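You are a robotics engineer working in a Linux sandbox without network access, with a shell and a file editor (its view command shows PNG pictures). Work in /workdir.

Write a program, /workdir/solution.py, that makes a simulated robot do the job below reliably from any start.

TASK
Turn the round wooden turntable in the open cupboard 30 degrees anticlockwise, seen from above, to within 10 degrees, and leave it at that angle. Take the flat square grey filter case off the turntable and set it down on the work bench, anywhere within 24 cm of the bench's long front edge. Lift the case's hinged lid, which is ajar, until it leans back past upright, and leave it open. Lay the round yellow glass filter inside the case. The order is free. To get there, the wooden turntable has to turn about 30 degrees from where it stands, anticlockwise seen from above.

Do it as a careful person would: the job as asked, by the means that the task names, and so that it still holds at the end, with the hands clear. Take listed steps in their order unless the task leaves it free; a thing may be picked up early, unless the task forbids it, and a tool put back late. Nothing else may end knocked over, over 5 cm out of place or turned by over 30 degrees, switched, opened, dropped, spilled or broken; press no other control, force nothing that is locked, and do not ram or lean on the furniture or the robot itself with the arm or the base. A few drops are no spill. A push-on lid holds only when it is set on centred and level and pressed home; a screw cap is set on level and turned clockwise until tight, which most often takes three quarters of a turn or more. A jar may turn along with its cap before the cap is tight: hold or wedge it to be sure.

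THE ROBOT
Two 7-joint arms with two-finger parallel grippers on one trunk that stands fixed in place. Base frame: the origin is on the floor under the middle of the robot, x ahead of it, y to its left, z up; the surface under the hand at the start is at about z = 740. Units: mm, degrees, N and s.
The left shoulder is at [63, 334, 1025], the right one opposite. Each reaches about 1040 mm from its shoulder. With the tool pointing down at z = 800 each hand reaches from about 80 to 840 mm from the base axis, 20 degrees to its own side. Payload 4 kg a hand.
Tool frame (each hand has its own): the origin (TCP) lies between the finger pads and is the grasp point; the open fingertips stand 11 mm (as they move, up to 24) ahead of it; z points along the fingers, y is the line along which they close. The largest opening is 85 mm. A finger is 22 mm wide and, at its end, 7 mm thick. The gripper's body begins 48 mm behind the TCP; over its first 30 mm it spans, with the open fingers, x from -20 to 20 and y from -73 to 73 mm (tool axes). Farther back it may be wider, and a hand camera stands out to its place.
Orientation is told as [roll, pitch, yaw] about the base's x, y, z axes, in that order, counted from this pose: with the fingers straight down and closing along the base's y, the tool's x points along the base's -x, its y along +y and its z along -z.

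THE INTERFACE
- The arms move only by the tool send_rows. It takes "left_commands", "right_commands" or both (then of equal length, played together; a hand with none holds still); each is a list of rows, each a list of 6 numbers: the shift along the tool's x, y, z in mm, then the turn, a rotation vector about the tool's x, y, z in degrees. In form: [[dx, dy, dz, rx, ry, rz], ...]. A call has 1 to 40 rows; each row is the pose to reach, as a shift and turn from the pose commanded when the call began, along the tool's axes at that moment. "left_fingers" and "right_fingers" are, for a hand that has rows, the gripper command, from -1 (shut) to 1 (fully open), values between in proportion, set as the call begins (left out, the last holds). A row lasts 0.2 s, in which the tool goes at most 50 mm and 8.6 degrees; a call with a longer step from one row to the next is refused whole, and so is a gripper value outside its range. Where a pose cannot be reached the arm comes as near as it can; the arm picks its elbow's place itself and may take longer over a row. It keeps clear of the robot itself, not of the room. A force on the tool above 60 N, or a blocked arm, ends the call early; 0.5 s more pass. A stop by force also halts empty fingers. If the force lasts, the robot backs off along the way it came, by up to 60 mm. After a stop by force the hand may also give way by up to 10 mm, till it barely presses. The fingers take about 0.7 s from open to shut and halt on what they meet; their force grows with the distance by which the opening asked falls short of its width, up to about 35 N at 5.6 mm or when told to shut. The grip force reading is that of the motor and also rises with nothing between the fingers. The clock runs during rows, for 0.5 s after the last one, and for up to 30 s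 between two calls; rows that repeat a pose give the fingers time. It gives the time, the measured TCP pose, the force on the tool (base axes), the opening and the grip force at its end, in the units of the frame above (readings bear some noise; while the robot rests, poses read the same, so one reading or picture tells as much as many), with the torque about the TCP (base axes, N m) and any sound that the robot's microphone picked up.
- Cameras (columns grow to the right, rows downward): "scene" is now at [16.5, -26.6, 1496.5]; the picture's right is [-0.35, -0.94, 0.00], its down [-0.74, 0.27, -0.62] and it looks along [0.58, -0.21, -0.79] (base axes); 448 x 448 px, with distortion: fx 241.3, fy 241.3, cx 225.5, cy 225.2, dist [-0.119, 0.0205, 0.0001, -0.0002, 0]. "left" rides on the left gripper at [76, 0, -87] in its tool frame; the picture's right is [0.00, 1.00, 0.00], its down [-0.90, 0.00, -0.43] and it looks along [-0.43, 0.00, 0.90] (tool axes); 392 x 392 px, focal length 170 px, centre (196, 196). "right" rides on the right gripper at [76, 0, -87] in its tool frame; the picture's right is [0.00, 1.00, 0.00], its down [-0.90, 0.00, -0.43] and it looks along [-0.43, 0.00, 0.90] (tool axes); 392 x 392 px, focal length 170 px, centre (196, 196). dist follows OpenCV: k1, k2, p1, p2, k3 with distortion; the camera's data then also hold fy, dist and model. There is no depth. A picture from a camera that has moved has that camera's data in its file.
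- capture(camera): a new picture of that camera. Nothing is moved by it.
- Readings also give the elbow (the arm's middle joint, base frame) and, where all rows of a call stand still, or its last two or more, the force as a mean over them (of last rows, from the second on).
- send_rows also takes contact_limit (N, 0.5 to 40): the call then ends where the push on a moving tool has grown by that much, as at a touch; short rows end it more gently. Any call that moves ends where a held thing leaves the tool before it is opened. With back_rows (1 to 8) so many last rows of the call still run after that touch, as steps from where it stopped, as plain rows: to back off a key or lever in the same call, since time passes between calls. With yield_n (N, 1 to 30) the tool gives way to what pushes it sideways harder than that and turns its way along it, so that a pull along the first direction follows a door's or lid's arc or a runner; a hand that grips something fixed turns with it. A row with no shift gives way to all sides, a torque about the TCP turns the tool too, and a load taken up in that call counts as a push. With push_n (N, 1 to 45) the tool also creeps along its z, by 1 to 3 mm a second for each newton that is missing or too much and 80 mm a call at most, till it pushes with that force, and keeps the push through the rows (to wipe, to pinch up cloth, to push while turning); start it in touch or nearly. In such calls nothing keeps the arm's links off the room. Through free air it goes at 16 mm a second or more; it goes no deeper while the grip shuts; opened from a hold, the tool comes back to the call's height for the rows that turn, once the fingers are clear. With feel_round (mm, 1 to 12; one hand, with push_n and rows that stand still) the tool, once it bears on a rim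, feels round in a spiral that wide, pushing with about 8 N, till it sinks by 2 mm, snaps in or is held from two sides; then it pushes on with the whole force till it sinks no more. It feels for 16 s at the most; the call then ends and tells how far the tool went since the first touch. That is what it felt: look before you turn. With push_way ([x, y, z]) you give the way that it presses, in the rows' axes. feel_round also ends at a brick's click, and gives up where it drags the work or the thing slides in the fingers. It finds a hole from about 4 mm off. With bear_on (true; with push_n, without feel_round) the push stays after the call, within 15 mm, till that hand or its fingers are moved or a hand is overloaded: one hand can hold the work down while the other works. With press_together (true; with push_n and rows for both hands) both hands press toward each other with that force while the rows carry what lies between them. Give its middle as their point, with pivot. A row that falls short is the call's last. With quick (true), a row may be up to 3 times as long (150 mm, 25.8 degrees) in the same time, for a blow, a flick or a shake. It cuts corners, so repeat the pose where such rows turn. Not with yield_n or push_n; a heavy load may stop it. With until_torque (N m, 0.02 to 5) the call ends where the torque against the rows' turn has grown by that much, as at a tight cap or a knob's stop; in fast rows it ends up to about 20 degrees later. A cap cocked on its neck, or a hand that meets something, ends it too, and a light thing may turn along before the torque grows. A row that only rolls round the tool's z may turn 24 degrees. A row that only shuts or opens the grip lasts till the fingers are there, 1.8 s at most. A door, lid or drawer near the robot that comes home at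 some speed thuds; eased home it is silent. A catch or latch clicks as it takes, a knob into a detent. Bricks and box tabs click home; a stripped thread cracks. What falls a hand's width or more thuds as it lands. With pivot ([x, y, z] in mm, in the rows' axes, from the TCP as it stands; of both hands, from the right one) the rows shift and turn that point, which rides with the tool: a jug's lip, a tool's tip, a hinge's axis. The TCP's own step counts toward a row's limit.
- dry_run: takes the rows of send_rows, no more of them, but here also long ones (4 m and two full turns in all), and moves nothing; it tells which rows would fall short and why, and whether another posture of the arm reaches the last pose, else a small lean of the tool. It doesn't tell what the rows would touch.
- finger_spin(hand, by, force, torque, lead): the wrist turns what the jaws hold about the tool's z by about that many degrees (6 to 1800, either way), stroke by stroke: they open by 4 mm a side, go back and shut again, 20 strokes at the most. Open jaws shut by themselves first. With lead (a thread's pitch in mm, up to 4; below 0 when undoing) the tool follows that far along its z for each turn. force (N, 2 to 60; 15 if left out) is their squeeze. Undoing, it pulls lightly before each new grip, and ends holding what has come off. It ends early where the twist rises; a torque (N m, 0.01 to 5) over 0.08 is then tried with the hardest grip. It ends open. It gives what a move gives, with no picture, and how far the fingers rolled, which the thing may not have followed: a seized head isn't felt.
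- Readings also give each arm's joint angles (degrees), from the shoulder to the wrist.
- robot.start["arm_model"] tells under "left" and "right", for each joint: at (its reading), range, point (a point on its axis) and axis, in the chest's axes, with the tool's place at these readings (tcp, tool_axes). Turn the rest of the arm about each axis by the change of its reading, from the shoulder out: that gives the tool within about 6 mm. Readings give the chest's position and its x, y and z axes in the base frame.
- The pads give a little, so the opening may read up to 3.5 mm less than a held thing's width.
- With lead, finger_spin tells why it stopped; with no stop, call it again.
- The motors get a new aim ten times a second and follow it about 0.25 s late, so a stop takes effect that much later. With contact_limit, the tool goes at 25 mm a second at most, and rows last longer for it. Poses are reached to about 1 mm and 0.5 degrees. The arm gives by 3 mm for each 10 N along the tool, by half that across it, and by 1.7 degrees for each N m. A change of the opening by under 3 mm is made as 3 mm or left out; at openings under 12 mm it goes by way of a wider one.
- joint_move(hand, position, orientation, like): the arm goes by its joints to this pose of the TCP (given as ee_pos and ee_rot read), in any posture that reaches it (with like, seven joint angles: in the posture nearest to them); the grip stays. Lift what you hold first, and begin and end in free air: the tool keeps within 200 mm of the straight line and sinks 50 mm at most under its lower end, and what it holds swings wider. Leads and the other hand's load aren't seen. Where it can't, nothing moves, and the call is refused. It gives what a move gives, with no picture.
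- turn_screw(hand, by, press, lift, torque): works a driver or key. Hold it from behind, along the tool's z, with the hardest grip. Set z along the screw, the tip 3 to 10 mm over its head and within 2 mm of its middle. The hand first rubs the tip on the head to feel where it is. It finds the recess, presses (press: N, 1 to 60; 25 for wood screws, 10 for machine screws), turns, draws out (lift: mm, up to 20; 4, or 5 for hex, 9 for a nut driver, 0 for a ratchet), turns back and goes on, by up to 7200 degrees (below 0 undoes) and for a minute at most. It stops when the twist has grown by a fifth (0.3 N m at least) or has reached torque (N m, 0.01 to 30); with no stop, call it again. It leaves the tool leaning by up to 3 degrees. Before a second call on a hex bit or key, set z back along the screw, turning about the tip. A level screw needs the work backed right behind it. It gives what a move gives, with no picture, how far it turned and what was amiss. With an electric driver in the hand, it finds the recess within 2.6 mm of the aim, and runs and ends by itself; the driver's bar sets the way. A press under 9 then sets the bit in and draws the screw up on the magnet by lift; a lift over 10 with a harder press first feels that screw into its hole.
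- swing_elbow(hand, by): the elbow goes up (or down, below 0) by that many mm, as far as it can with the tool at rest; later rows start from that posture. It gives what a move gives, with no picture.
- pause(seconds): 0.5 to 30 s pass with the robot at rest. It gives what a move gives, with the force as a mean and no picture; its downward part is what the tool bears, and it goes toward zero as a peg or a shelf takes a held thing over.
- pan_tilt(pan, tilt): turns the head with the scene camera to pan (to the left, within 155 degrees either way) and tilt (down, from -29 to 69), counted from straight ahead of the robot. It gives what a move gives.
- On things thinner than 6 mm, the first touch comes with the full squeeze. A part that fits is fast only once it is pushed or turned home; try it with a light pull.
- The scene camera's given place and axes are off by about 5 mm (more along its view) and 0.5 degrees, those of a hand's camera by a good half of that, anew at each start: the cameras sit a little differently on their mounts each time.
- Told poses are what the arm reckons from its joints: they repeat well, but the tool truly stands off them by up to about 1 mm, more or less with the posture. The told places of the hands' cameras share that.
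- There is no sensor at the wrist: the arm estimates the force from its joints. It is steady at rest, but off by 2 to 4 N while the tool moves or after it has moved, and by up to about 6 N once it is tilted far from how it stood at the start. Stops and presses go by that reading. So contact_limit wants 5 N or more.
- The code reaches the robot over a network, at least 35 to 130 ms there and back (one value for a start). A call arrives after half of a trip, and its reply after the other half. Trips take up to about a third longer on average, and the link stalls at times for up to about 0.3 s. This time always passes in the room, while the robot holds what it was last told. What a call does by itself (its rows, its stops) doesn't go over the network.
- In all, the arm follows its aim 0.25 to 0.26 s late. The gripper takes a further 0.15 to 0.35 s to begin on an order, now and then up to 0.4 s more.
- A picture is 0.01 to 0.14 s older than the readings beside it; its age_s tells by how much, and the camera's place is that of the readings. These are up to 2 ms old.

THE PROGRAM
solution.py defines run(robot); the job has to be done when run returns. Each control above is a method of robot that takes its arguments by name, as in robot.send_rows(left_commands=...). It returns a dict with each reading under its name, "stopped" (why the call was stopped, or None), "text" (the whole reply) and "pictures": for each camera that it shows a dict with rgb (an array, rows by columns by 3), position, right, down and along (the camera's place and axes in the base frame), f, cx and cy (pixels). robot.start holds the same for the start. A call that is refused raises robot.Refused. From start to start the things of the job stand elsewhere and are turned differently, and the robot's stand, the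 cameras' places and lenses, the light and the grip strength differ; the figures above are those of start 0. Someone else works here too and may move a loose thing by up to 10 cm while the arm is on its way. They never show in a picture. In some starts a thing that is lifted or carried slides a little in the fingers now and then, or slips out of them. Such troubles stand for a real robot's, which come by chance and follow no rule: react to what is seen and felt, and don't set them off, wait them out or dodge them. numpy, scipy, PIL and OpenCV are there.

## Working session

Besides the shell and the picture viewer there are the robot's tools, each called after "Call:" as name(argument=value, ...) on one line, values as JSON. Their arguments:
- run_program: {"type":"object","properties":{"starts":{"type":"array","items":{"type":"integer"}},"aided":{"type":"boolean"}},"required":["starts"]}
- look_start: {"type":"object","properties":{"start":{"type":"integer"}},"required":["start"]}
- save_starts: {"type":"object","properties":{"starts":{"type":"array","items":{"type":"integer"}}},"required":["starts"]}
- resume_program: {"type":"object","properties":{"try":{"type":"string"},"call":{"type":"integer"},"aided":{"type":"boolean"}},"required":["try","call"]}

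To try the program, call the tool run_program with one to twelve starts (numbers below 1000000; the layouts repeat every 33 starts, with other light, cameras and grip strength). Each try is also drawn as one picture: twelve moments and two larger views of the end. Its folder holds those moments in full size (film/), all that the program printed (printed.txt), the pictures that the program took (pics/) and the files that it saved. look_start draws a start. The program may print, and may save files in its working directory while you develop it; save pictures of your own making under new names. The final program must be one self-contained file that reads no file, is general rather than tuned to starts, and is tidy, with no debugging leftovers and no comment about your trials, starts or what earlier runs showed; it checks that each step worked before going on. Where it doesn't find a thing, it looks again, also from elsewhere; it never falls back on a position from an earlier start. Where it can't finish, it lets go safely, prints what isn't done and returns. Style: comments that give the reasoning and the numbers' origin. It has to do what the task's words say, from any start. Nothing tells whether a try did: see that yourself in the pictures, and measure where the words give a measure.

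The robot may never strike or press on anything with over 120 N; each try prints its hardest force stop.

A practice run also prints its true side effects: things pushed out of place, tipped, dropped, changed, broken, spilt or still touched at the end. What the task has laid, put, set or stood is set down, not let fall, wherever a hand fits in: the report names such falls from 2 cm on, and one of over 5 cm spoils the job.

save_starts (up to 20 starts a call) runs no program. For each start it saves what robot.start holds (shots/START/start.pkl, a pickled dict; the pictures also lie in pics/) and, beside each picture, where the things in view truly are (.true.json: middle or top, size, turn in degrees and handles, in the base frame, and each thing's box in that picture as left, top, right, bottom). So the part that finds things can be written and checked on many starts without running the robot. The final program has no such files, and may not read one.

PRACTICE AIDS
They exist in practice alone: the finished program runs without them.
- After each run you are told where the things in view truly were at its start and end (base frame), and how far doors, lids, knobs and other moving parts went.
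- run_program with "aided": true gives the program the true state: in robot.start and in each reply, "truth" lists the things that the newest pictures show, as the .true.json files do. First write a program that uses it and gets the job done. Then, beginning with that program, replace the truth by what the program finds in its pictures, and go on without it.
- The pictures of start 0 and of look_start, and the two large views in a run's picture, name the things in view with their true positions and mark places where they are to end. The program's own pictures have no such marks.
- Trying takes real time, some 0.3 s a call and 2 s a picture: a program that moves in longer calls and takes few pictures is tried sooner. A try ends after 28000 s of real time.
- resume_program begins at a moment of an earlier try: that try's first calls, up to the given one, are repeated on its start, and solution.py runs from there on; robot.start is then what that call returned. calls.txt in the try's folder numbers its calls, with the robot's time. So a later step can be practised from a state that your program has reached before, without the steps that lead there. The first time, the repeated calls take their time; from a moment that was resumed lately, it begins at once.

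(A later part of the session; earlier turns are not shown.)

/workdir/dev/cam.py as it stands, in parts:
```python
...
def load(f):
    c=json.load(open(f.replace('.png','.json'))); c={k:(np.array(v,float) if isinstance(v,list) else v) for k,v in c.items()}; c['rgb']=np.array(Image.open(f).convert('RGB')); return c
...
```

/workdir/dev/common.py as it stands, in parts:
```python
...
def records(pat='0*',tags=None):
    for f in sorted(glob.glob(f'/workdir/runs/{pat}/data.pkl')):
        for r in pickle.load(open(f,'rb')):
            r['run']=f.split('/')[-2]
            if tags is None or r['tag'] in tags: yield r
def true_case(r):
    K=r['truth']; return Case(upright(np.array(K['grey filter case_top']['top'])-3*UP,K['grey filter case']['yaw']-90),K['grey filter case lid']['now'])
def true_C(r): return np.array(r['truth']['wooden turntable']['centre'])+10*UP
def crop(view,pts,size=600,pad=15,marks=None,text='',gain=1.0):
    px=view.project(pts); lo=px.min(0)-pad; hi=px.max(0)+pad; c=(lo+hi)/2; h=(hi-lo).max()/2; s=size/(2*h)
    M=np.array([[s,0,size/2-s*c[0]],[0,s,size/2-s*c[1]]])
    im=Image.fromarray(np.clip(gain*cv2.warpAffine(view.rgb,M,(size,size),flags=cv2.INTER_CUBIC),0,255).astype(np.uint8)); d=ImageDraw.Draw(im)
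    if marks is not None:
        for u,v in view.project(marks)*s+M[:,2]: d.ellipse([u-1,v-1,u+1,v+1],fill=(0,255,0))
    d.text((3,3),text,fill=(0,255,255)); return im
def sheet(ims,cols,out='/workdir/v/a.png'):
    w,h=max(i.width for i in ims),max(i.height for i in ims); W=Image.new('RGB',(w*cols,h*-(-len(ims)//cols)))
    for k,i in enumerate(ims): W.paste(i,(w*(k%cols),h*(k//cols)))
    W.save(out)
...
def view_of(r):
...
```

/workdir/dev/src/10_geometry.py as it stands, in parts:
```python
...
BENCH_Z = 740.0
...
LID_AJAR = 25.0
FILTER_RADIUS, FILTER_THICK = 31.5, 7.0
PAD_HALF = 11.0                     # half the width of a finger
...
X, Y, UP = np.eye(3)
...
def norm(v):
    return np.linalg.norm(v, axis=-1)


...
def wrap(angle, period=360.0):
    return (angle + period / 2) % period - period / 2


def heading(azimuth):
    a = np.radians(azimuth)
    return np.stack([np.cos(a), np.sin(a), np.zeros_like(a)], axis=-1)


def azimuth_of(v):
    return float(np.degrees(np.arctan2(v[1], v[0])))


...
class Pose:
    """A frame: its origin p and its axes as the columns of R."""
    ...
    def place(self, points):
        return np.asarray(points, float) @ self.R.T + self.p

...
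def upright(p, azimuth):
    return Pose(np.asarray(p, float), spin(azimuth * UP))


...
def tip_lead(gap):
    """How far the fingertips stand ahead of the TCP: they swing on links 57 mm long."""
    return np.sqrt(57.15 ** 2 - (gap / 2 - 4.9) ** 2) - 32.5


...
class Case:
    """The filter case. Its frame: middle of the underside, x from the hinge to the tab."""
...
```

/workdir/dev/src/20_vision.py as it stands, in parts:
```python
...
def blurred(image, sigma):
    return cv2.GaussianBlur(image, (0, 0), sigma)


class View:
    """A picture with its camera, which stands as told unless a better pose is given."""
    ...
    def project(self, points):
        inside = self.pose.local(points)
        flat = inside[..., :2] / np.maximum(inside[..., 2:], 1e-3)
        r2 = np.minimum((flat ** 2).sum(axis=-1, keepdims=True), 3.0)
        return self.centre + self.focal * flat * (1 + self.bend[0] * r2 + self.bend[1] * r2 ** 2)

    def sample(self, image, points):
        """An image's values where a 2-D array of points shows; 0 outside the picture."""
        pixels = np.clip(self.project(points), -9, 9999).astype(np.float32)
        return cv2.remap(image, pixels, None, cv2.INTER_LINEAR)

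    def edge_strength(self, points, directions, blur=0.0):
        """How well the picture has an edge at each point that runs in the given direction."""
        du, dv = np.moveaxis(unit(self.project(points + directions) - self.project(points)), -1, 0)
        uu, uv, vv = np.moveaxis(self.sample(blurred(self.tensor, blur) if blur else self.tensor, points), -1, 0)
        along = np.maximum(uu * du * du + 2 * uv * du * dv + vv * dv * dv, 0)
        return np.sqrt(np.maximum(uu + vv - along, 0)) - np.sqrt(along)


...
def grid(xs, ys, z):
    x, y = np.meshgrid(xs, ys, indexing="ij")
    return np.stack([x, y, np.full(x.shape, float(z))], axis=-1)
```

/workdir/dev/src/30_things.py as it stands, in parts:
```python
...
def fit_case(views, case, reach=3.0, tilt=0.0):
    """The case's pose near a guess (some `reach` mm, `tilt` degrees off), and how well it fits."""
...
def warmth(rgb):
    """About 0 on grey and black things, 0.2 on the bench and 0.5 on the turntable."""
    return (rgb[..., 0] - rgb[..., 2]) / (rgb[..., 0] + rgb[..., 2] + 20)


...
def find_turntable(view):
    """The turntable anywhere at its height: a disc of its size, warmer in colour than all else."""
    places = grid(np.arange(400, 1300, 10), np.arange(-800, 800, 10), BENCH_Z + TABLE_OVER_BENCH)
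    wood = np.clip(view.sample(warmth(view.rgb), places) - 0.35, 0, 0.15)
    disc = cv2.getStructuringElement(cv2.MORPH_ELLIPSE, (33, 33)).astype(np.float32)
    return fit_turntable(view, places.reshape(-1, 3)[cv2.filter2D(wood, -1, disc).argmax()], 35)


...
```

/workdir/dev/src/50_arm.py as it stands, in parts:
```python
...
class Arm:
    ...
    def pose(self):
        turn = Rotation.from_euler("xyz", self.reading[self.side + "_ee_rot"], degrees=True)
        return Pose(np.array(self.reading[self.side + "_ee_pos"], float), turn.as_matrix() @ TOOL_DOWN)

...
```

```bash
cd /workdir && cat > dev/u1.py <<'E'
exec(open('/workdir/dev/common.py').read())
ims=[]
for r in records('01*',['survey']):
    ims.append(Image.fromarray(np.asarray(r['pic']['rgb']).astype(np.uint8)))
sheet(ims[:9],3)
E
python dev/u1.py; python - <<'E'
import pickle,numpy as np
for s in range(33):
    d=pickle.load(open(f'/workdir/shots/{s}/start.pkl','rb'))
    print(s,d['left_ee_pos'],d['right_ee_pos'],d['right_ee_rot'],d['head pan, tilt'],np.round(d['right_joint angles']),d['chest position'])
E
```

```text
0 [355.8, 122.5, 1208.9] [340.8, -159.5, 1208.9] [0.0, 0.0, 0.0] [-20.2, 52.0] [ 29.   3.  -2.  73.   0. 104. 149.] [0.1, -0.1, 1024.7]
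1 [372.4, 55.6, 1239.1] [294.4, -233.9, 1240.5] [0.0, 0.0, 0.0] [-17.8, 48.9] [ 86. -12.  47.  77.   9. 111. 144.] [-0.1, -0.1, 1024.6]
2 [341.5, 158.8, 1209.0] [351.9, -132.8, 1209.0] [0.0, 0.0, 0.0] [-3.8, 52.7] [ 33.   6.  -0.  70.   0. 104. 146.] [0.2, 0.0, 1024.6]
3 [364.1, 95.6, 1209.2] [336.4, -168.9, 1208.5] [0.0, 0.0, -0.2] [-9.1, 49.8] [ 30.   2.   0.  75.   0. 103. 150.] [0.0, 0.2, 1024.9]
4 [369.7, 67.5, 1209.7] [316.3, -203.8, 1209.0] [0.0, 0.0, 0.0] [-13.0, 46.5] [ 66.  -5.  36.  80.   3. 104. 150.] [0.0, -0.1, 1024.9]
5 [356.0, 121.2, 1209.0] [341.5, -158.9, 1209.0] [0.1, 0.0, -0.1] [-17.1, 50.0] [ 31.   3.  -0.  73.   0. 104. 149.] [-0.1, -0.0, 1024.9]
6 [357.1, 117.6, 1209.2] [314.9, -204.8, 1209.0] [0.0, 0.1, 0.1] [-17.0, 52.7] [ 57.  -4.  28.  80.   2. 104. 152.] [-0.0, -0.0, 1024.8]
7 [371.3, 62.7, 1209.3] [316.1, -204.2, 1208.9] [0.0, 0.0, 0.0] [-21.8, 49.3] [ 68.  -5.  38.  80.   3. 104. 150.] [0.2, 0.1, 1024.8]
8 [360.6, 107.6, 1209.4] [341.7, -155.6, 1209.4] [0.0, 0.0, 0.1] [-9.5, 51.3] [ 32.   4.   0.  73.  -0. 104. 149.] [-0.1, -0.0, 1024.8]
9 [363.1, 97.6, 1209.2] [345.6, -148.9, 1209.2] [0.0, 0.0, 0.1] [-6.1, 49.6] [ 29.   5.  -3.  72.   0. 104. 148.] [-0.1, 0.1, 1024.8]
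10 [362.3, 100.8, 1208.6] [333.7, -173.5, 1208.9] [0.0, 0.0, 0.0] [-4.5, 50.6] [ 30.   1.   0.  75.   0. 103. 150.] [0.1, -0.2, 1024.8]
11 [368.4, 76.1, 1208.9] [307.6, -216.8, 1209.4] [0.0, -0.1, -0.1] [-13.7, 48.7] [ 91. -11.  52.  82.   9. 105. 143.] [0.3, -0.1, 1025.0]
12 [372.4, 55.4, 1209.1] [318.5, -200.1, 1209.1] [0.0, -0.1, 0.0] [-15.5, 49.2] [107. -11.  64.  80.  11. 105. 140.] [0.0, 0.2, 1024.7]
13 [365.0, 91.6, 1209.0] [320.6, -197.6, 1209.0] [0.0, 0.0, 0.0] [-13.2, 51.2] [ 98.  -8.  61.  80.   7. 104. 145.] [0.0, 0.1, 1024.8]
14 [369.1, 71.8, 1209.3] [341.0, -159.2, 1209.0] [0.0, 0.0, 0.0] [-21.1, 52.1] [ 29.   3.  -2.  73.   0. 104. 149.] [0.3, -0.0, 1024.9]
15 [357.7, 115.1, 1209.3] [322.6, -193.9, 1247.0] [0.0, -0.1, 0.1] [-15.1, 47.2] [ 29.   0.   2.  69.   0. 111. 153.] [-0.1, -0.0, 1025.0]
16 [357.0, 118.2, 1209.0] [309.2, -214.8, 1209.2] [0.0, 0.0, 0.0] [-13.7, 49.3] [ 89. -10.  52.  82.   8. 104. 144.] [-0.2, 0.1, 1024.8]
17 [370.2, 64.5, 1209.1] [356.3, -290.3, 1209.1] [0.1, 0.0, 0.1] [-20.7, 51.9] [ 95. -12.  71.  79.  11. 105. 158.] [0.1, -0.1, 1024.9]
18 [351.6, 133.9, 1209.4] [335.6, -170.6, 1236.5] [0.0, 0.0, -0.1] [3.4, 53.6] [ 29.   3.  -1.  68.   0. 109. 150.] [-0.2, 0.0, 1024.9]
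19 [340.8, 158.6, 1209.2] [328.2, -184.5, 1209.5] [0.1, -0.1, 0.0] [-3.0, 51.0] [ 32.  -0.   4.  77.   0. 103. 152.] [-0.0, 0.1, 1024.8]
20 [356.8, 119.6, 1209.4] [338.3, -164.9, 1208.8] [0.0, 0.0, 0.1] [-17.1, 47.4] [ 30.   2.  -1.  74.   0. 103. 150.] [0.1, -0.0, 1024.8]
21 [360.5, 109.5, 1209.1] [331.0, -179.2, 1209.0] [0.0, 0.0, 0.0] [-4.5, 51.7] [ 32.   0.   4.  76.   0. 103. 151.] [-0.0, 0.0, 1024.6]
22 [348.2, 142.8, 1232.5] [337.9, -165.2, 1209.1] [0.1, -0.1, -0.1] [-18.0, 50.0] [ 30.   2.  -0.  74.   0. 103. 150.] [-0.0, 0.1, 1024.7]
23 [367.8, 78.1, 1209.0] [311.8, -211.6, 1209.4] [0.0, 0.0, -0.1] [-20.0, 53.6] [ 90.  -9.  53.  81.   8. 104. 144.] [-0.1, 0.0, 1024.8]
24 [362.8, 98.9, 1208.6] [337.7, -165.7, 1208.9] [0.0, 0.0, 0.0] [-6.1, 45.5] [ 31.   2.   1.  74.   0. 104. 150.] [0.1, 0.1, 1025.0]
25 [364.5, 93.0, 1209.1] [297.9, -229.7, 1265.0] [0.0, 0.0, 0.0] [-11.2, 50.0] [ 88.  -9.  51.  71.   8. 115. 146.] [-0.1, 0.0, 1024.8]
26 [354.4, 126.3, 1209.0] [329.3, -181.9, 1237.2] [0.0, 0.0, 0.0] [-18.3, 47.7] [ 31.   1.   2.  70.  -0. 109. 152.] [0.1, -0.1, 1024.7]
27 [344.0, 152.4, 1209.3] [347.5, -146.3, 1208.9] [0.0, -0.1, -0.1] [3.0, 51.6] [ 32.   5.  -0.  71.   0. 104. 148.] [-0.1, 0.0, 1024.8]
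28 [349.5, 139.7, 1209.3] [335.0, -170.8, 1209.3] [0.1, -0.1, 0.0] [-3.0, 46.9] [ 30.   2.   0.  75.   0. 103. 150.] [-0.1, 0.0, 1025.0]
29 [362.0, 105.0, 1208.5] [309.0, -214.2, 1209.0] [0.0, 0.0, 0.0] [-11.9, 46.3] [ 84.  -9.  49.  82.   7. 104. 146.] [-0.0, -0.0, 1024.7]
30 [359.4, 111.7, 1209.1] [333.3, -174.9, 1209.1] [0.0, 0.0, 0.0] [-5.0, 49.0] [ 30.   1.   0.  75.   0. 103. 151.] [-0.1, -0.1, 1024.8]
31 [355.4, 123.7, 1209.5] [308.0, -214.8, 1209.2] [-0.1, 0.1, 0.1] [-8.4, 42.2] [ 87. -10.  50.  82.   8. 104. 145.] [0.1, 0.0, 1024.7]
32 [355.3, 122.6, 1233.6] [325.9, -188.1, 1209.0] [0.0, 0.0, 0.0] [-7.5, 44.4] [ 33.  -1.   5.  77.   0. 103. 152.] [-0.0, -0.1, 1024.6]
```

View /workdir/v/a.png

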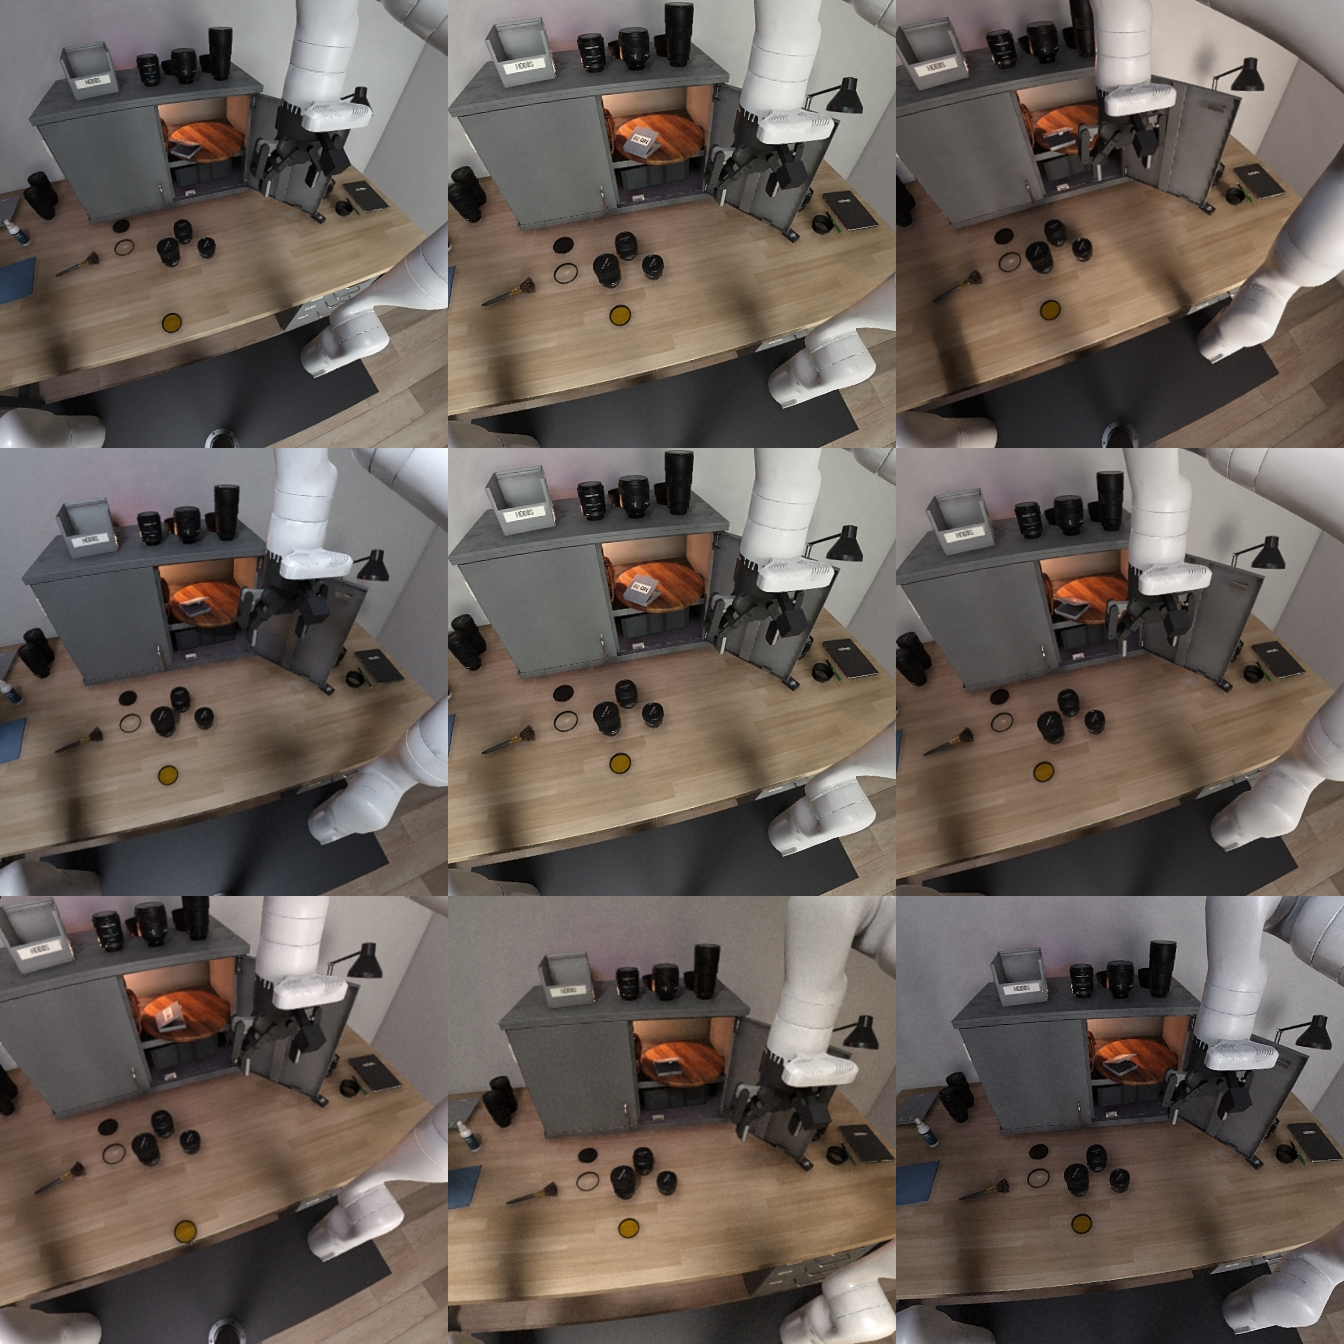

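```bash
cd /workdir && cat > dev/u1.py <<'E'
exec(open('/workdir/dev/common.py').read())
ims=[]
for r in records('010_start1',['fil120','fil40','fil20','filover','filin','end']):
    v=view_of(r); F=np.array(r['truth']['yellow filter']['centre'],float); a=np.arange(0,360,15.)
    im=Image.fromarray(v.rgb.astype(np.uint8)); d=ImageDraw.Draw(im)
    for u,w in v.project(F+31.5*heading(a)+3.5*UP): d.ellipse([u-.7,w-.7,u+.7,w+.7],fill=(0,255,0))
    ims.append(im)
sheet(ims,3)
import json
for s in range(33):
    T={t['name']:t for t in json.load(open(f'/workdir/shots/{s}/pics/000_scene.true.json'))['things'] if 'centre' in t}
    C=np.array(T['wooden turntable']['centre']); F=np.array(T['yellow filter']['centre']); o=C-[910,-190,973]
    print(s,F-o,round(norm((F-o-[482,68,0])[:2])),end=' | ')
E
python dev/u1.py
```

```text
0 [250.  65. 743.] 232 | 1 [250. 109. 743.] 236 | 2 [234. 103. 743.] 250 | 3 [286. 115. 743.] 202 | 4 [364. 113. 743.] 126 | 5 [313. 110. 743.] 174 | 6 [286.  96. 743.] 198 | 7 [346.  89. 743.] 138 | 8 [260. 101. 743.] 224 | 9 [285. 106. 743.] 201 | 10 [252. 119. 743.] 236 | 11 [282. 120. 743.] 207 | 12 [324.  97. 743.] 161 | 13 [249. 101. 743.] 235 | 14 [327.  82. 743.] 156 | 15 [321.  82. 743.] 162 | 16 [360.  55. 743.] 123 | 17 [226.  79. 743.] 256 | 18 [259.  96. 743.] 225 | 19 [271.  94. 743.] 213 | 20 [373. 120. 743.] 121 | 21 [292.  70. 743.] 190 | 22 [374.  35. 743.] 113 | 23 [221.  22. 743.] 265 | 24 [297.  80. 743.] 185 | 25 [371.  60. 743.] 111 | 26 [280. 106. 743.] 206 | 27 [319. 117. 743.] 170 | 28 [351. 114. 743.] 139 | 29 [356. 103. 743.] 131 | 30 [268.  68. 743.] 214 | 31 [355.  62. 743.] 127 | 32 [360.  64. 743.] 122 | 
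```

View /workdir/v/a.png

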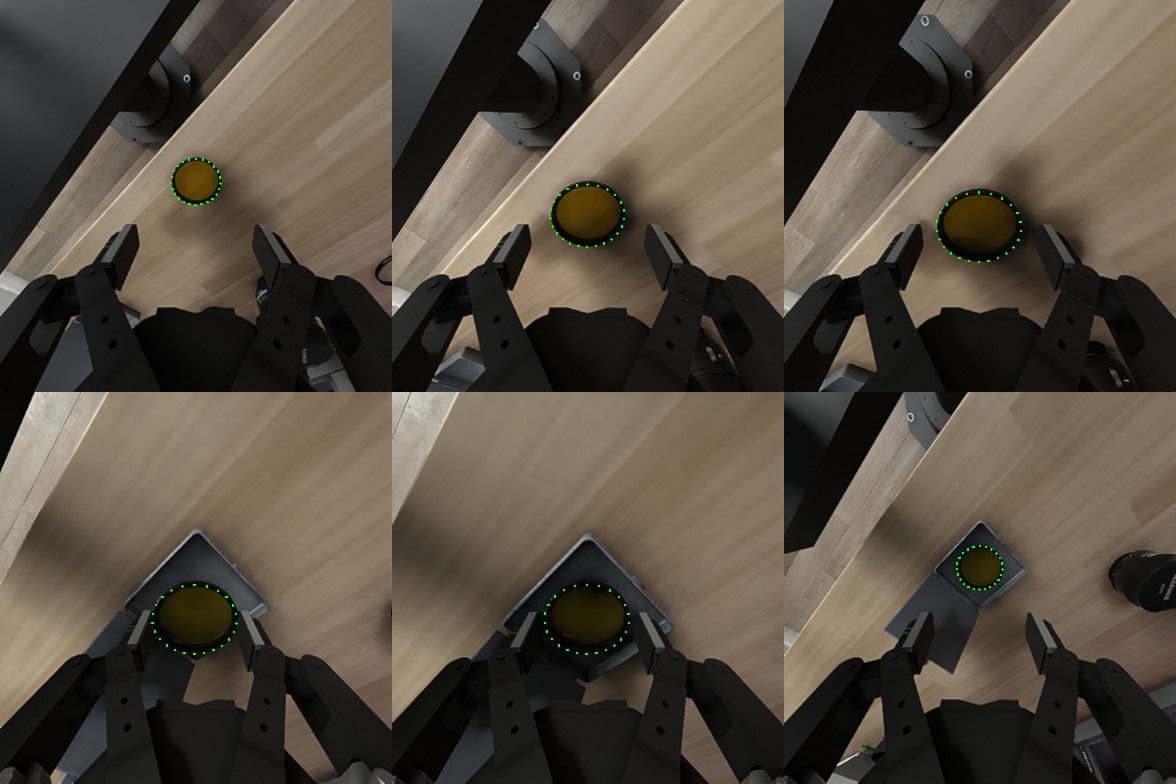

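```bash
cd /workdir && cat > dev/src/35_bench.py <<'E'
def find_filter(view, near, reach):
    """Where the filter lies within reach of a place, at that place's height.

    Also gives the match, up to 1, with a yellow disc that has nothing yellow round it.
    """
    cell = max(1.0, reach / 150)
    steps, span = np.arange(-reach - 40, reach + 40, cell), np.arange(-(38 // cell), 38 // cell + 1) * cell
    places = near + grid(steps, steps, 0)
    _, green, blue = np.moveaxis(blurred(view.rgb, 0.8), -1, 0)
    yellow = (green - blue) / (green + blue + 10)       # bench 0.1 to 0.2, glass over 0.5
    yellow = view.sample(np.clip((yellow - 0.25) / 0.15, 0, 1), places + GLASS_HIGH * UP)
    radius = norm(grid(span, span, 0))
    glass, round_it = radius < GLASS_RADIUS, (radius >= GLASS_RADIUS) & (radius < 38)
    match = cv2.filter2D(yellow, -1, glass / glass.sum() - round_it / round_it.sum())
    return places.reshape(-1, 3)[blurred(match, 2).argmax()], float(match.max())


def find_bench_edge(view):
    """The x of the bench's front edge: the farthest strong line across the robot's front.

    Planks' joints are faint, and all else that runs this way lies lower, so it seems nearer.
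    """
    xs = np.arange(100.0, 420.0, 2.0)
    line = view.edge_strength(grid(xs, np.arange(-300, 300, 5), BENCH_Z), Y).mean(axis=1)
    strong = np.flatnonzero(line > max(0.5 * line.max(), 0.7))
    return xs[strong[-1]] if len(strong) else None


def bare_bench(view, places):
    """Which places have the bench's wood behind them; shadows on it keep its hue."""
    front = grid(np.arange(250, 450, 10), np.arange(-300, 300, 10), BENCH_Z)
    warm, light = warmth(blurred(view.rgb, 0.8)), view.rgb.mean(axis=2)
    wood = ((warm > 0.4 * np.median(view.sample(warm, front)))
            & (light > 0.3 * np.median(view.sample(light, front))))
    return view.sample(wood.astype(np.float32), places) > 0.5


E
sed -i 's/^FILTER_RADIUS, FILTER_THICK = 31.5, 7.0/FILTER_RADIUS, FILTER_THICK = 31.5, 7.0\nGLASS_RADIUS, GLASS_HIGH = 27.0, 5.0/' dev/src/10_geometry.py
cat > dev/u2.py <<'E'
exec(open('/workdir/dev/common.py').read())
import json
for r in records('010_start1',['fil120','fil40','fil20','filheld','filover','filin','end']):
    v=view_of(r); F=np.array(r['truth']['yellow filter']['centre'],float)-3.5*UP
    t=time.time(); p,m=find_filter(v,F+[7,9,0],120); print(r['tag'],p-F,m,time.time()-t)
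for s in range(33):
    d=pickle.load(open(f'/workdir/shots/{s}/start.pkl','rb'))
    T={t['name']:t for t in json.load(open(f'/workdir/shots/{s}/pics/000_scene.true.json'))['things'] if 'centre' in t}
    C=np.array(T['wooden turntable']['centre']); F=np.array(T['yellow filter']['centre']); out=[]
    for cam in ('scene','right','left'):
        v=View(d['pictures'][cam]); p,m=find_filter(v,np.array([350,0,740.]),350); e=find_bench_edge(v)
        out+=[(p-F)[:2].round(),round(m,2),e and int(e-C[0]+720)]
    print(s,*out)
for r in records('0*',['survey']):
    v=view_of(r); C=true_C(r); p,f=find_turntable(v); print(r['run'],p-C,round(f,2),find_bench_edge(v)-C[0]+720)
E
python dev/u2.py
```

```text
fil120 [-1.  1.  0.] 0.8383350372314453 0.016521215438842773
fil40 [-2.  2.  0.] 0.9518342018127441 0.010185480117797852
fil20 [-4.  4.  0.] 0.8932183980941772 0.009855031967163086
filheld [-3.  3.  0.] 0.9554939866065979 0.012100934982299805
filover [-2.  4.  0.] 0.9234123826026917 0.009818315505981445
filin [-2.  4.  0.] 0.8752879500389099 0.012014627456665039
end [0. 2. 0.] 0.9141688346862793 0.009921789169311523
0 [  6. -12.] 0.81 8 [2. 2.] 0.84 2 [-1. -0.] 0.87 2
1 [3. 6.] 0.79 -4 [ 3. -3.] 0.82 4 [ 3. -1.] 0.88 2
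2 [-3.  1.] 0.82 -2 [-3.  1.] 0.87 -2 [6. 3.] 0.92 8
3 [-5.  1.] 0.79 -10 [-0. -6.] 0.83 2 [-3. -1.] 0.84 -2
4 [ 3. -3.] 0.79 -4 [1. 2.] 0.86 4 [6. 2.] 0.81 8
5 [-1.  2.] 0.75 0 [-3. -1.] 0.79 -2 [-3. -1.] 0.81 -2
6 [-9. -1.] 0.81 -6 [-4. -5.] 0.85 0 [1. 4.] 0.86 2
7 [-6.  0.] 0.86 -2 [-3. -2.] 0.88 -2 [1. 0.] 0.89 0
8 [-11.   6.] 0.78 -10 [-1.  1.] 0.77 -2 [ 1. -3.] 0.84 4
9 [ 2. -9.] 0.85 4 [ 2. -2.] 0.83 2 [-5. -0.] 0.89 -4
10 [-0. -4.] 0.77 2 [2. 3.] 0.79 2 [-0.  3.] 0.85 0
11 [-2.  7.] 0.78 0 [ 2. -0.] 0.8 4 [-0. -0.] 0.86 2
12 [20.  2.] 0.77 10 [4. 2.] 0.8 4 [-3. -1.] 0.85 -2
13 [3. 1.] 0.78 4 [ 3. -6.] 0.82 4 [ 0. -3.] 0.89 2
14 [ 6. -1.] 0.78 8 [-1. -3.] 0.86 2 [6. 2.] 0.85 6
15 [5. 4.] 0.82 6 [ 3. -1.] 0.87 6 [ 3. -3.] 0.86 6
16 [-8.  5.] 0.8 -6 [4. 5.] 0.75 2 [-3. -2.] 0.84 -4
17 [ 2. -1.] 0.79 6 [-0. -1.] 0.79 2 [-0.  1.] 0.82 2
18 [4. 1.] 0.77 8 [-3.  3.] 0.8 0 [-0.  1.] 0.82 0
19 [9. 5.] 0.78 10 [ 4. -2.] 0.82 4 [2. 0.] 0.82 2
20 [-7. -1.] 0.77 -6 [-0. -1.] 0.88 2 [-0. -1.] 0.86 2
21 [-6. -7.] 0.76 -4 [-4. -0.] 0.89 -2 [3. 7.] 0.81 4
22 [-1. -4.] 0.8 2 [-3. -4.] 0.85 0 [4. 3.] 0.76 2
23 [-9. -1.] 0.81 -6 [ 3. -1.] 0.88 4 [ 0. -4.] 0.91 0
24 [-16.  -3.] 0.81 -12 [-2. -3.] 0.82 0 [0. 1.] 0.86 0
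25 [-0. -6.] 0.78 0 [2. 4.] 0.78 4 [-0. -1.] 0.8 2
26 [-6.  1.] 0.76 -2 [-6. -1.] 0.77 -4 [ 1. -1.] 0.79 4
27 [-12.   1.] 0.82 -12 [4. 3.] 0.78 4 [6. 5.] 0.87 8
28 [ 3. -0.] 0.81 8 [-1.  5.] 0.79 2 [ 3. -0.] 0.83 6
29 [-6. -7.] 0.76 -4 [-4.  3.] 0.75 -4 [ 1. -2.] 0.77 2
30 [-5. -1.] 0.71 -4 [-2.  4.] 0.79 -2 [2. 4.] 0.8 4
31 [5. 5.] 0.76 8 [-4. -2.] 0.8 0 [ 5. -2.] 0.85 6
32 [4. 6.] 0.83 6 [-1.  1.] 0.87 0 [-3.  3.] 0.86 0
009_start0 [2.95 2.54 0.  ] 0.75 8.0
009_start16 [-13.02   8.95   0.  ] 1.4 -6.0
010_start1 [6.46 7.63 0.  ] 1.17 -4.0
010_start16 [-13.02   8.95   0.  ] 1.4 -6.0
011_start14 [6.39 5.62 0.  ] 0.83 8.0
011_start15 [2.42 3.01 0.  ] 1.1 6.0
011_start16 [-13.03   9.03   0.  ] 1.4 -6.0
011_start20 [-7.   25.13  0.  ] 0.82 -6.0
011_start23 [-14.04  -0.27   0.  ] 1.37 -6.0
011_start31 [-2.33 -0.28  0.  ] 1.38 8.0
011_start32 [7.13 4.01 0.  ] 1.22 6.0
011_start9 [-1.56 -3.88  0.  ] 1.04 4.0
```

```bash
cd /workdir && cat > dev/u1.py <<'E'
exec(open('/workdir/dev/common.py').read())
ims=[]
for r in records('010_start1',['fil20','filheld']):
    v=view_of(r); F=np.array(r['truth']['yellow filter']['centre'],float); a=np.arange(0,360,6.)
    T=Pose(r['p'],r['R']); g=r['gap']
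    pts=np.r_[F+31.5*heading(a)+3.5*UP,F+31.5*heading(a[::3])-3.5*UP,T.place([[x,s*g/2,tip_lead(g)] for x in(-11,0,11) for s in (-1,1)])]
    ims.append(crop(v,pts,marks=pts,gain=1.6))
sheet(ims,2)
E
python dev/u1.py
```

```text
(no output)
```

View /workdir/v/a.png

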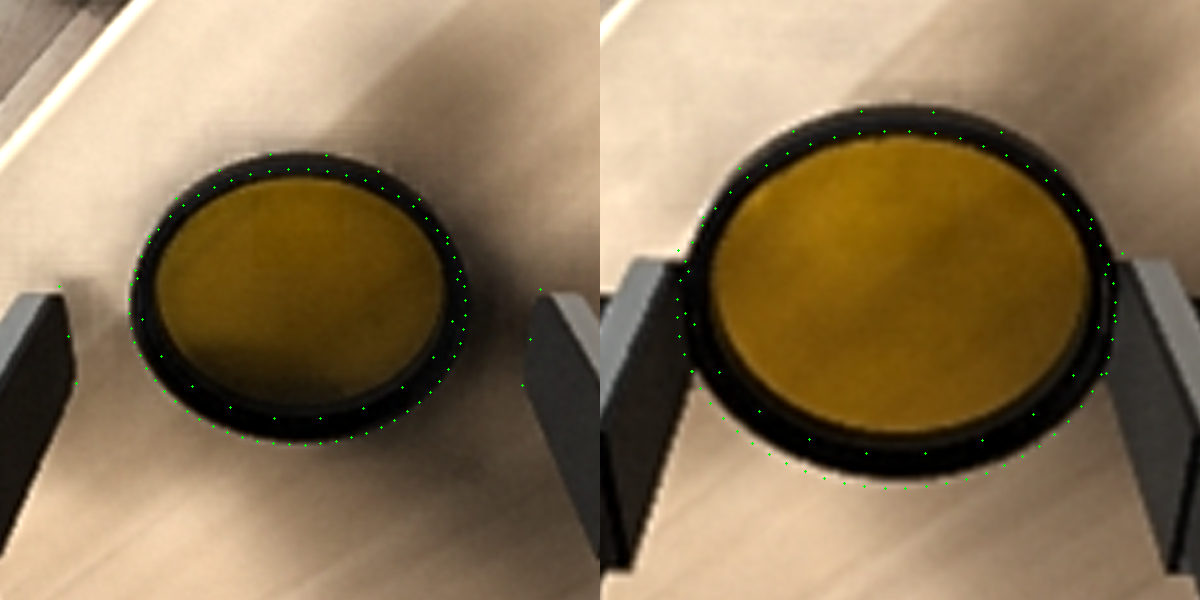

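```bash
cd /workdir && sed -i 's/^GLASS_RADIUS, GLASS_HIGH = 27.0, 5.0/GLASS_RADIUS = 27.0/' dev/src/10_geometry.py && sed -i 's/places + GLASS_HIGH \* UP)/places)/' dev/src/35_bench.py && cat > dev/u1.py <<'E'
exec(open('/workdir/dev/common.py').read())
ims=[]
for pat,tags in (('011_start16',['look','look2','pregrasp']),('011_start23',['look','pregrasp']),('011_start14',['look'])):
  for r in records(pat,tags):
    v=view_of(r); ims.append(Image.fromarray((255*(v.rgb/255)**0.7).astype(np.uint8)))
sheet(ims,3)
import json
for s in range(33):
    T={t['name']:t for t in json.load(open(f'/workdir/shots/{s}/pics/000_scene.true.json'))['things'] if 'centre' in t}
    if 'grey filter case' not in T: print(s,'-'); continue
    C=np.array(T['wooden turntable']['centre']); F=np.array(T['grey filter case']['centre'])-C
    print(s,'r',round(norm(F[:2])),'az',round(azimuth_of(F)%360),'facing',(T['grey filter case']['yaw']-90)%360,end=' | ')
E
python dev/u1.py
```

```text
0 r 130 az 126 facing 135.0 | 1 r 130 az 126 facing 135.0 | 2 r 130 az 126 facing 135.0 | 3 r 130 az 126 facing 135.0 | 4 r 130 az 126 facing 135.0 | 5 r 130 az 126 facing 135.0 | 6 r 130 az 126 facing 135.0 | 7 r 130 az 126 facing 135.0 | 8 r 130 az 126 facing 135.0 | 9 r 130 az 126 facing 135.0 | 10 r 130 az 126 facing 135.0 | 11 r 130 az 126 facing 135.0 | 12 r 130 az 126 facing 135.0 | 13 r 130 az 126 facing 135.0 | 14 r 124 az 135 facing 189.0 | 15 r 91 az 128 facing 198.0 | 16 r 109 az 136 facing 315.0 | 17 r 130 az 126 facing 135.0 | 18 r 130 az 126 facing 135.0 | 19 r 130 az 126 facing 135.0 | 20 r 130 az 126 facing 135.0 | 21 r 130 az 126 facing 135.0 | 22 r 130 az 126 facing 135.0 | 23 r 91 az 133 facing 266.0 | 24 r 130 az 126 facing 135.0 | 25 r 130 az 126 facing 135.0 | 26 r 130 az 126 facing 135.0 |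 27 r 130 az 126 facing 135.0 | 28 r 130 az 126 facing 135.0 | 29 r 130 az 126 facing 135.0 | 30 r 130 az 126 facing 135.0 | 31 r 94 az 133 facing 185.0 | 32 r 97 az 133 facing 214.0 | 
```

View /workdir/v/a.png

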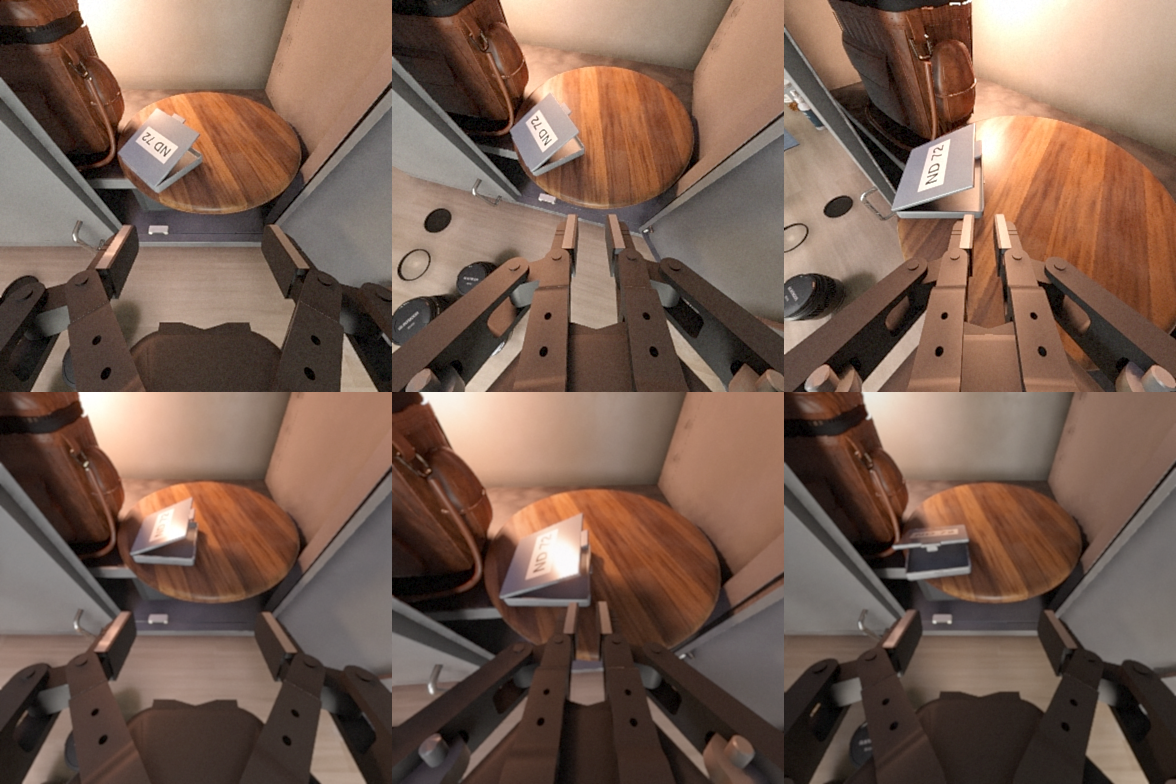

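```bash
cd /workdir && cat > dev/u3.py <<'E'
exec(open('/workdir/dev/common.py').read())
from collections import defaultdict
T=defaultdict(list);Fa=defaultdict(list);E=defaultdict(list); rng=np.random.default_rng(1)
for r in records('01*',['look','look2','pregrasp','near','grasped','set','prelid','postlid','open','filover','end']):
    v=view_of(r); c=true_case(r)
    if r['truth']['grey filter case']['tilt']>1: continue
    g=Case(upright(c.pose.p+[*rng.normal(0,2,2),0],c.facing+rng.normal(0,2)),c.lid+rng.normal(0,2))
    f,s=fit_case([v],g); T[r['tag']].append(s); E[r['tag']].append([*(f.pose.p-c.pose.p)[:2],wrap(f.facing-c.facing),f.lid-c.lid])
    for d in (20,40,70):
        g=Case(upright(c.pose.p+d*heading(rng.uniform(0,360)),c.facing),c.lid); f,s=fit_case([v],g)
        if norm(f.pose.p-c.pose.p)>5: Fa[r['tag']].append(s)
for k in T: print(k,len(T[k]),'true',np.sort(T[k])[[0,len(T[k])//2]],'false',np.sort(Fa[k])[-3:],'err',np.mean(E[k],0),np.abs(E[k]).max(0))
E
time python dev/u3.py
```

```text
look 13 true [0.97 1.13] false [0.68 0.71 0.96] err [ 1.01  0.08 -0.09  0.07] [2.75 1.28 0.65 0.62]
look2 13 true [1.05 1.14] false [0.57 0.59 0.63] err [ 0.44  1.21 -0.11 -0.2 ] [1.55 3.56 0.99 1.28]
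pregrasp 10 true [1.13 1.3 ] false [0.62 0.68 0.68] err [ 0.71 -0.11 -0.04  0.52] [1.8  1.47 0.77 1.18]
near 10 true [1.06 1.24] false [0.73 0.86 0.89] err [ 0.8  -0.11 -0.17  0.47] [1.98 1.74 0.65 1.07]
grasped 10 true [0.96 1.21] false [0.52 0.65 0.67] err [ 1.09  0.33 -0.1   0.31] [2.96 1.36 0.81 0.57]
set 7 true [0. 1.] false [0.54 0.6  0.68] err [-0.08  1.38 -0.21  0.8 ] [1.68 6.53 0.69 4.51]
prelid 5 true [1.03 1.14] false [1.34 1.38 1.38] err [ 0.28  2.93 -0.45 -0.36] [ 0.86 10.43  1.    1.72]
postlid 5 true [0.94 1.12] false [0.79 0.85 0.9 ] err [1.23 0.43 0.2  0.63] [2.79 1.86 0.73 0.84]
open 5 true [1.05 1.38] false [0.3  0.34 0.34] err [ 0.85 -1.05 -0.01  4.97] [1.24 2.95 0.45 7.02]
filover 1 true [0.64 0.64] false [0.44 0.58 0.58] err [-1.31 -0.98 -3.07  7.7 ] [1.31 0.98 3.07 7.7 ]
end 1 true [1.16 1.16] false [0.24 0.49] err [ 1.4   1.55 -0.16  1.75] [1.4  1.55 0.16 1.75]
real	1m26.456s
user	1m26.434s
sys	0m0.192s
```

```bash
cd /workdir && cat > dev/u1.py <<'E'
exec(open('/workdir/dev/common.py').read())
ims=[]
for pat,tags in (('011_start14',['set','prelid','postlid','open']),('011_start9',['set','prelid','postlid','open'])):
  for r in records(pat,tags):
    v=view_of(r); ims.append(Image.fromarray((255*(v.rgb/255)**0.7).astype(np.uint8)))
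sheet(ims,4)
for r in records('01*',['set','prelid']):
    c=true_case(r); f,s=fit_case([view_of(r)],c); print(r['run'],r['tag'],c.pose.p,c.facing,f.pose.p-c.pose.p,round(f.lid-c.lid,1),round(s,2))
E
python dev/u1.py
```

```text
010_start1 set [ 380. -270.  740.] 89.99999999999999 [-0.17 -0.6  -0.  ] -0.2 1.15
010_start1 prelid [ 380. -270.  740.] 89.99999999999999 [ 0.86 -0.69  0.  ] -0.3 1.3
011_start14 set [ 330. -270.  740.] -89.99999999999999 [-0.03  0.4  -0.  ] 0.7 1.01
011_start14 prelid [ 330. -270.  740.] -89.99999999999999 [0.32 1.27 0.  ] 0.3 1.12
011_start15 set [ 330. -270.  740.] -89.99999999999999 [ 0.52  2.08 -0.  ] -0.1 1.0
011_start15 prelid [ 330. -270.  740.] -89.99999999999999 [-0.13  0.64  0.  ] 0.5 1.15
011_start20 set [ 330. -270.  740.] -89.99999999999999 [0.38 0.93 0.  ] 0.2 0.91
011_start31 set [ 936. -192.  983.] -174.0 [2.88 5.   0.  ] 5.2 0.0
011_start32 set [ 330. -270.  740.] -89.99999999999999 [0.85 0.19 0.  ] 0.4 0.83
011_start32 prelid [ 330. -270.  740.] -89.99999999999999 [0.26 0.94 0.  ] 0.3 1.02
011_start9 set [ 331. -269.  740.] -89.99999999999999 [-0.43  0.08  0.  ] 0.1 1.15
011_start9 prelid [ 331. -269.  740.] -89.99999999999999 [-0.69  2.8   0.  ] -0.5 1.14
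```

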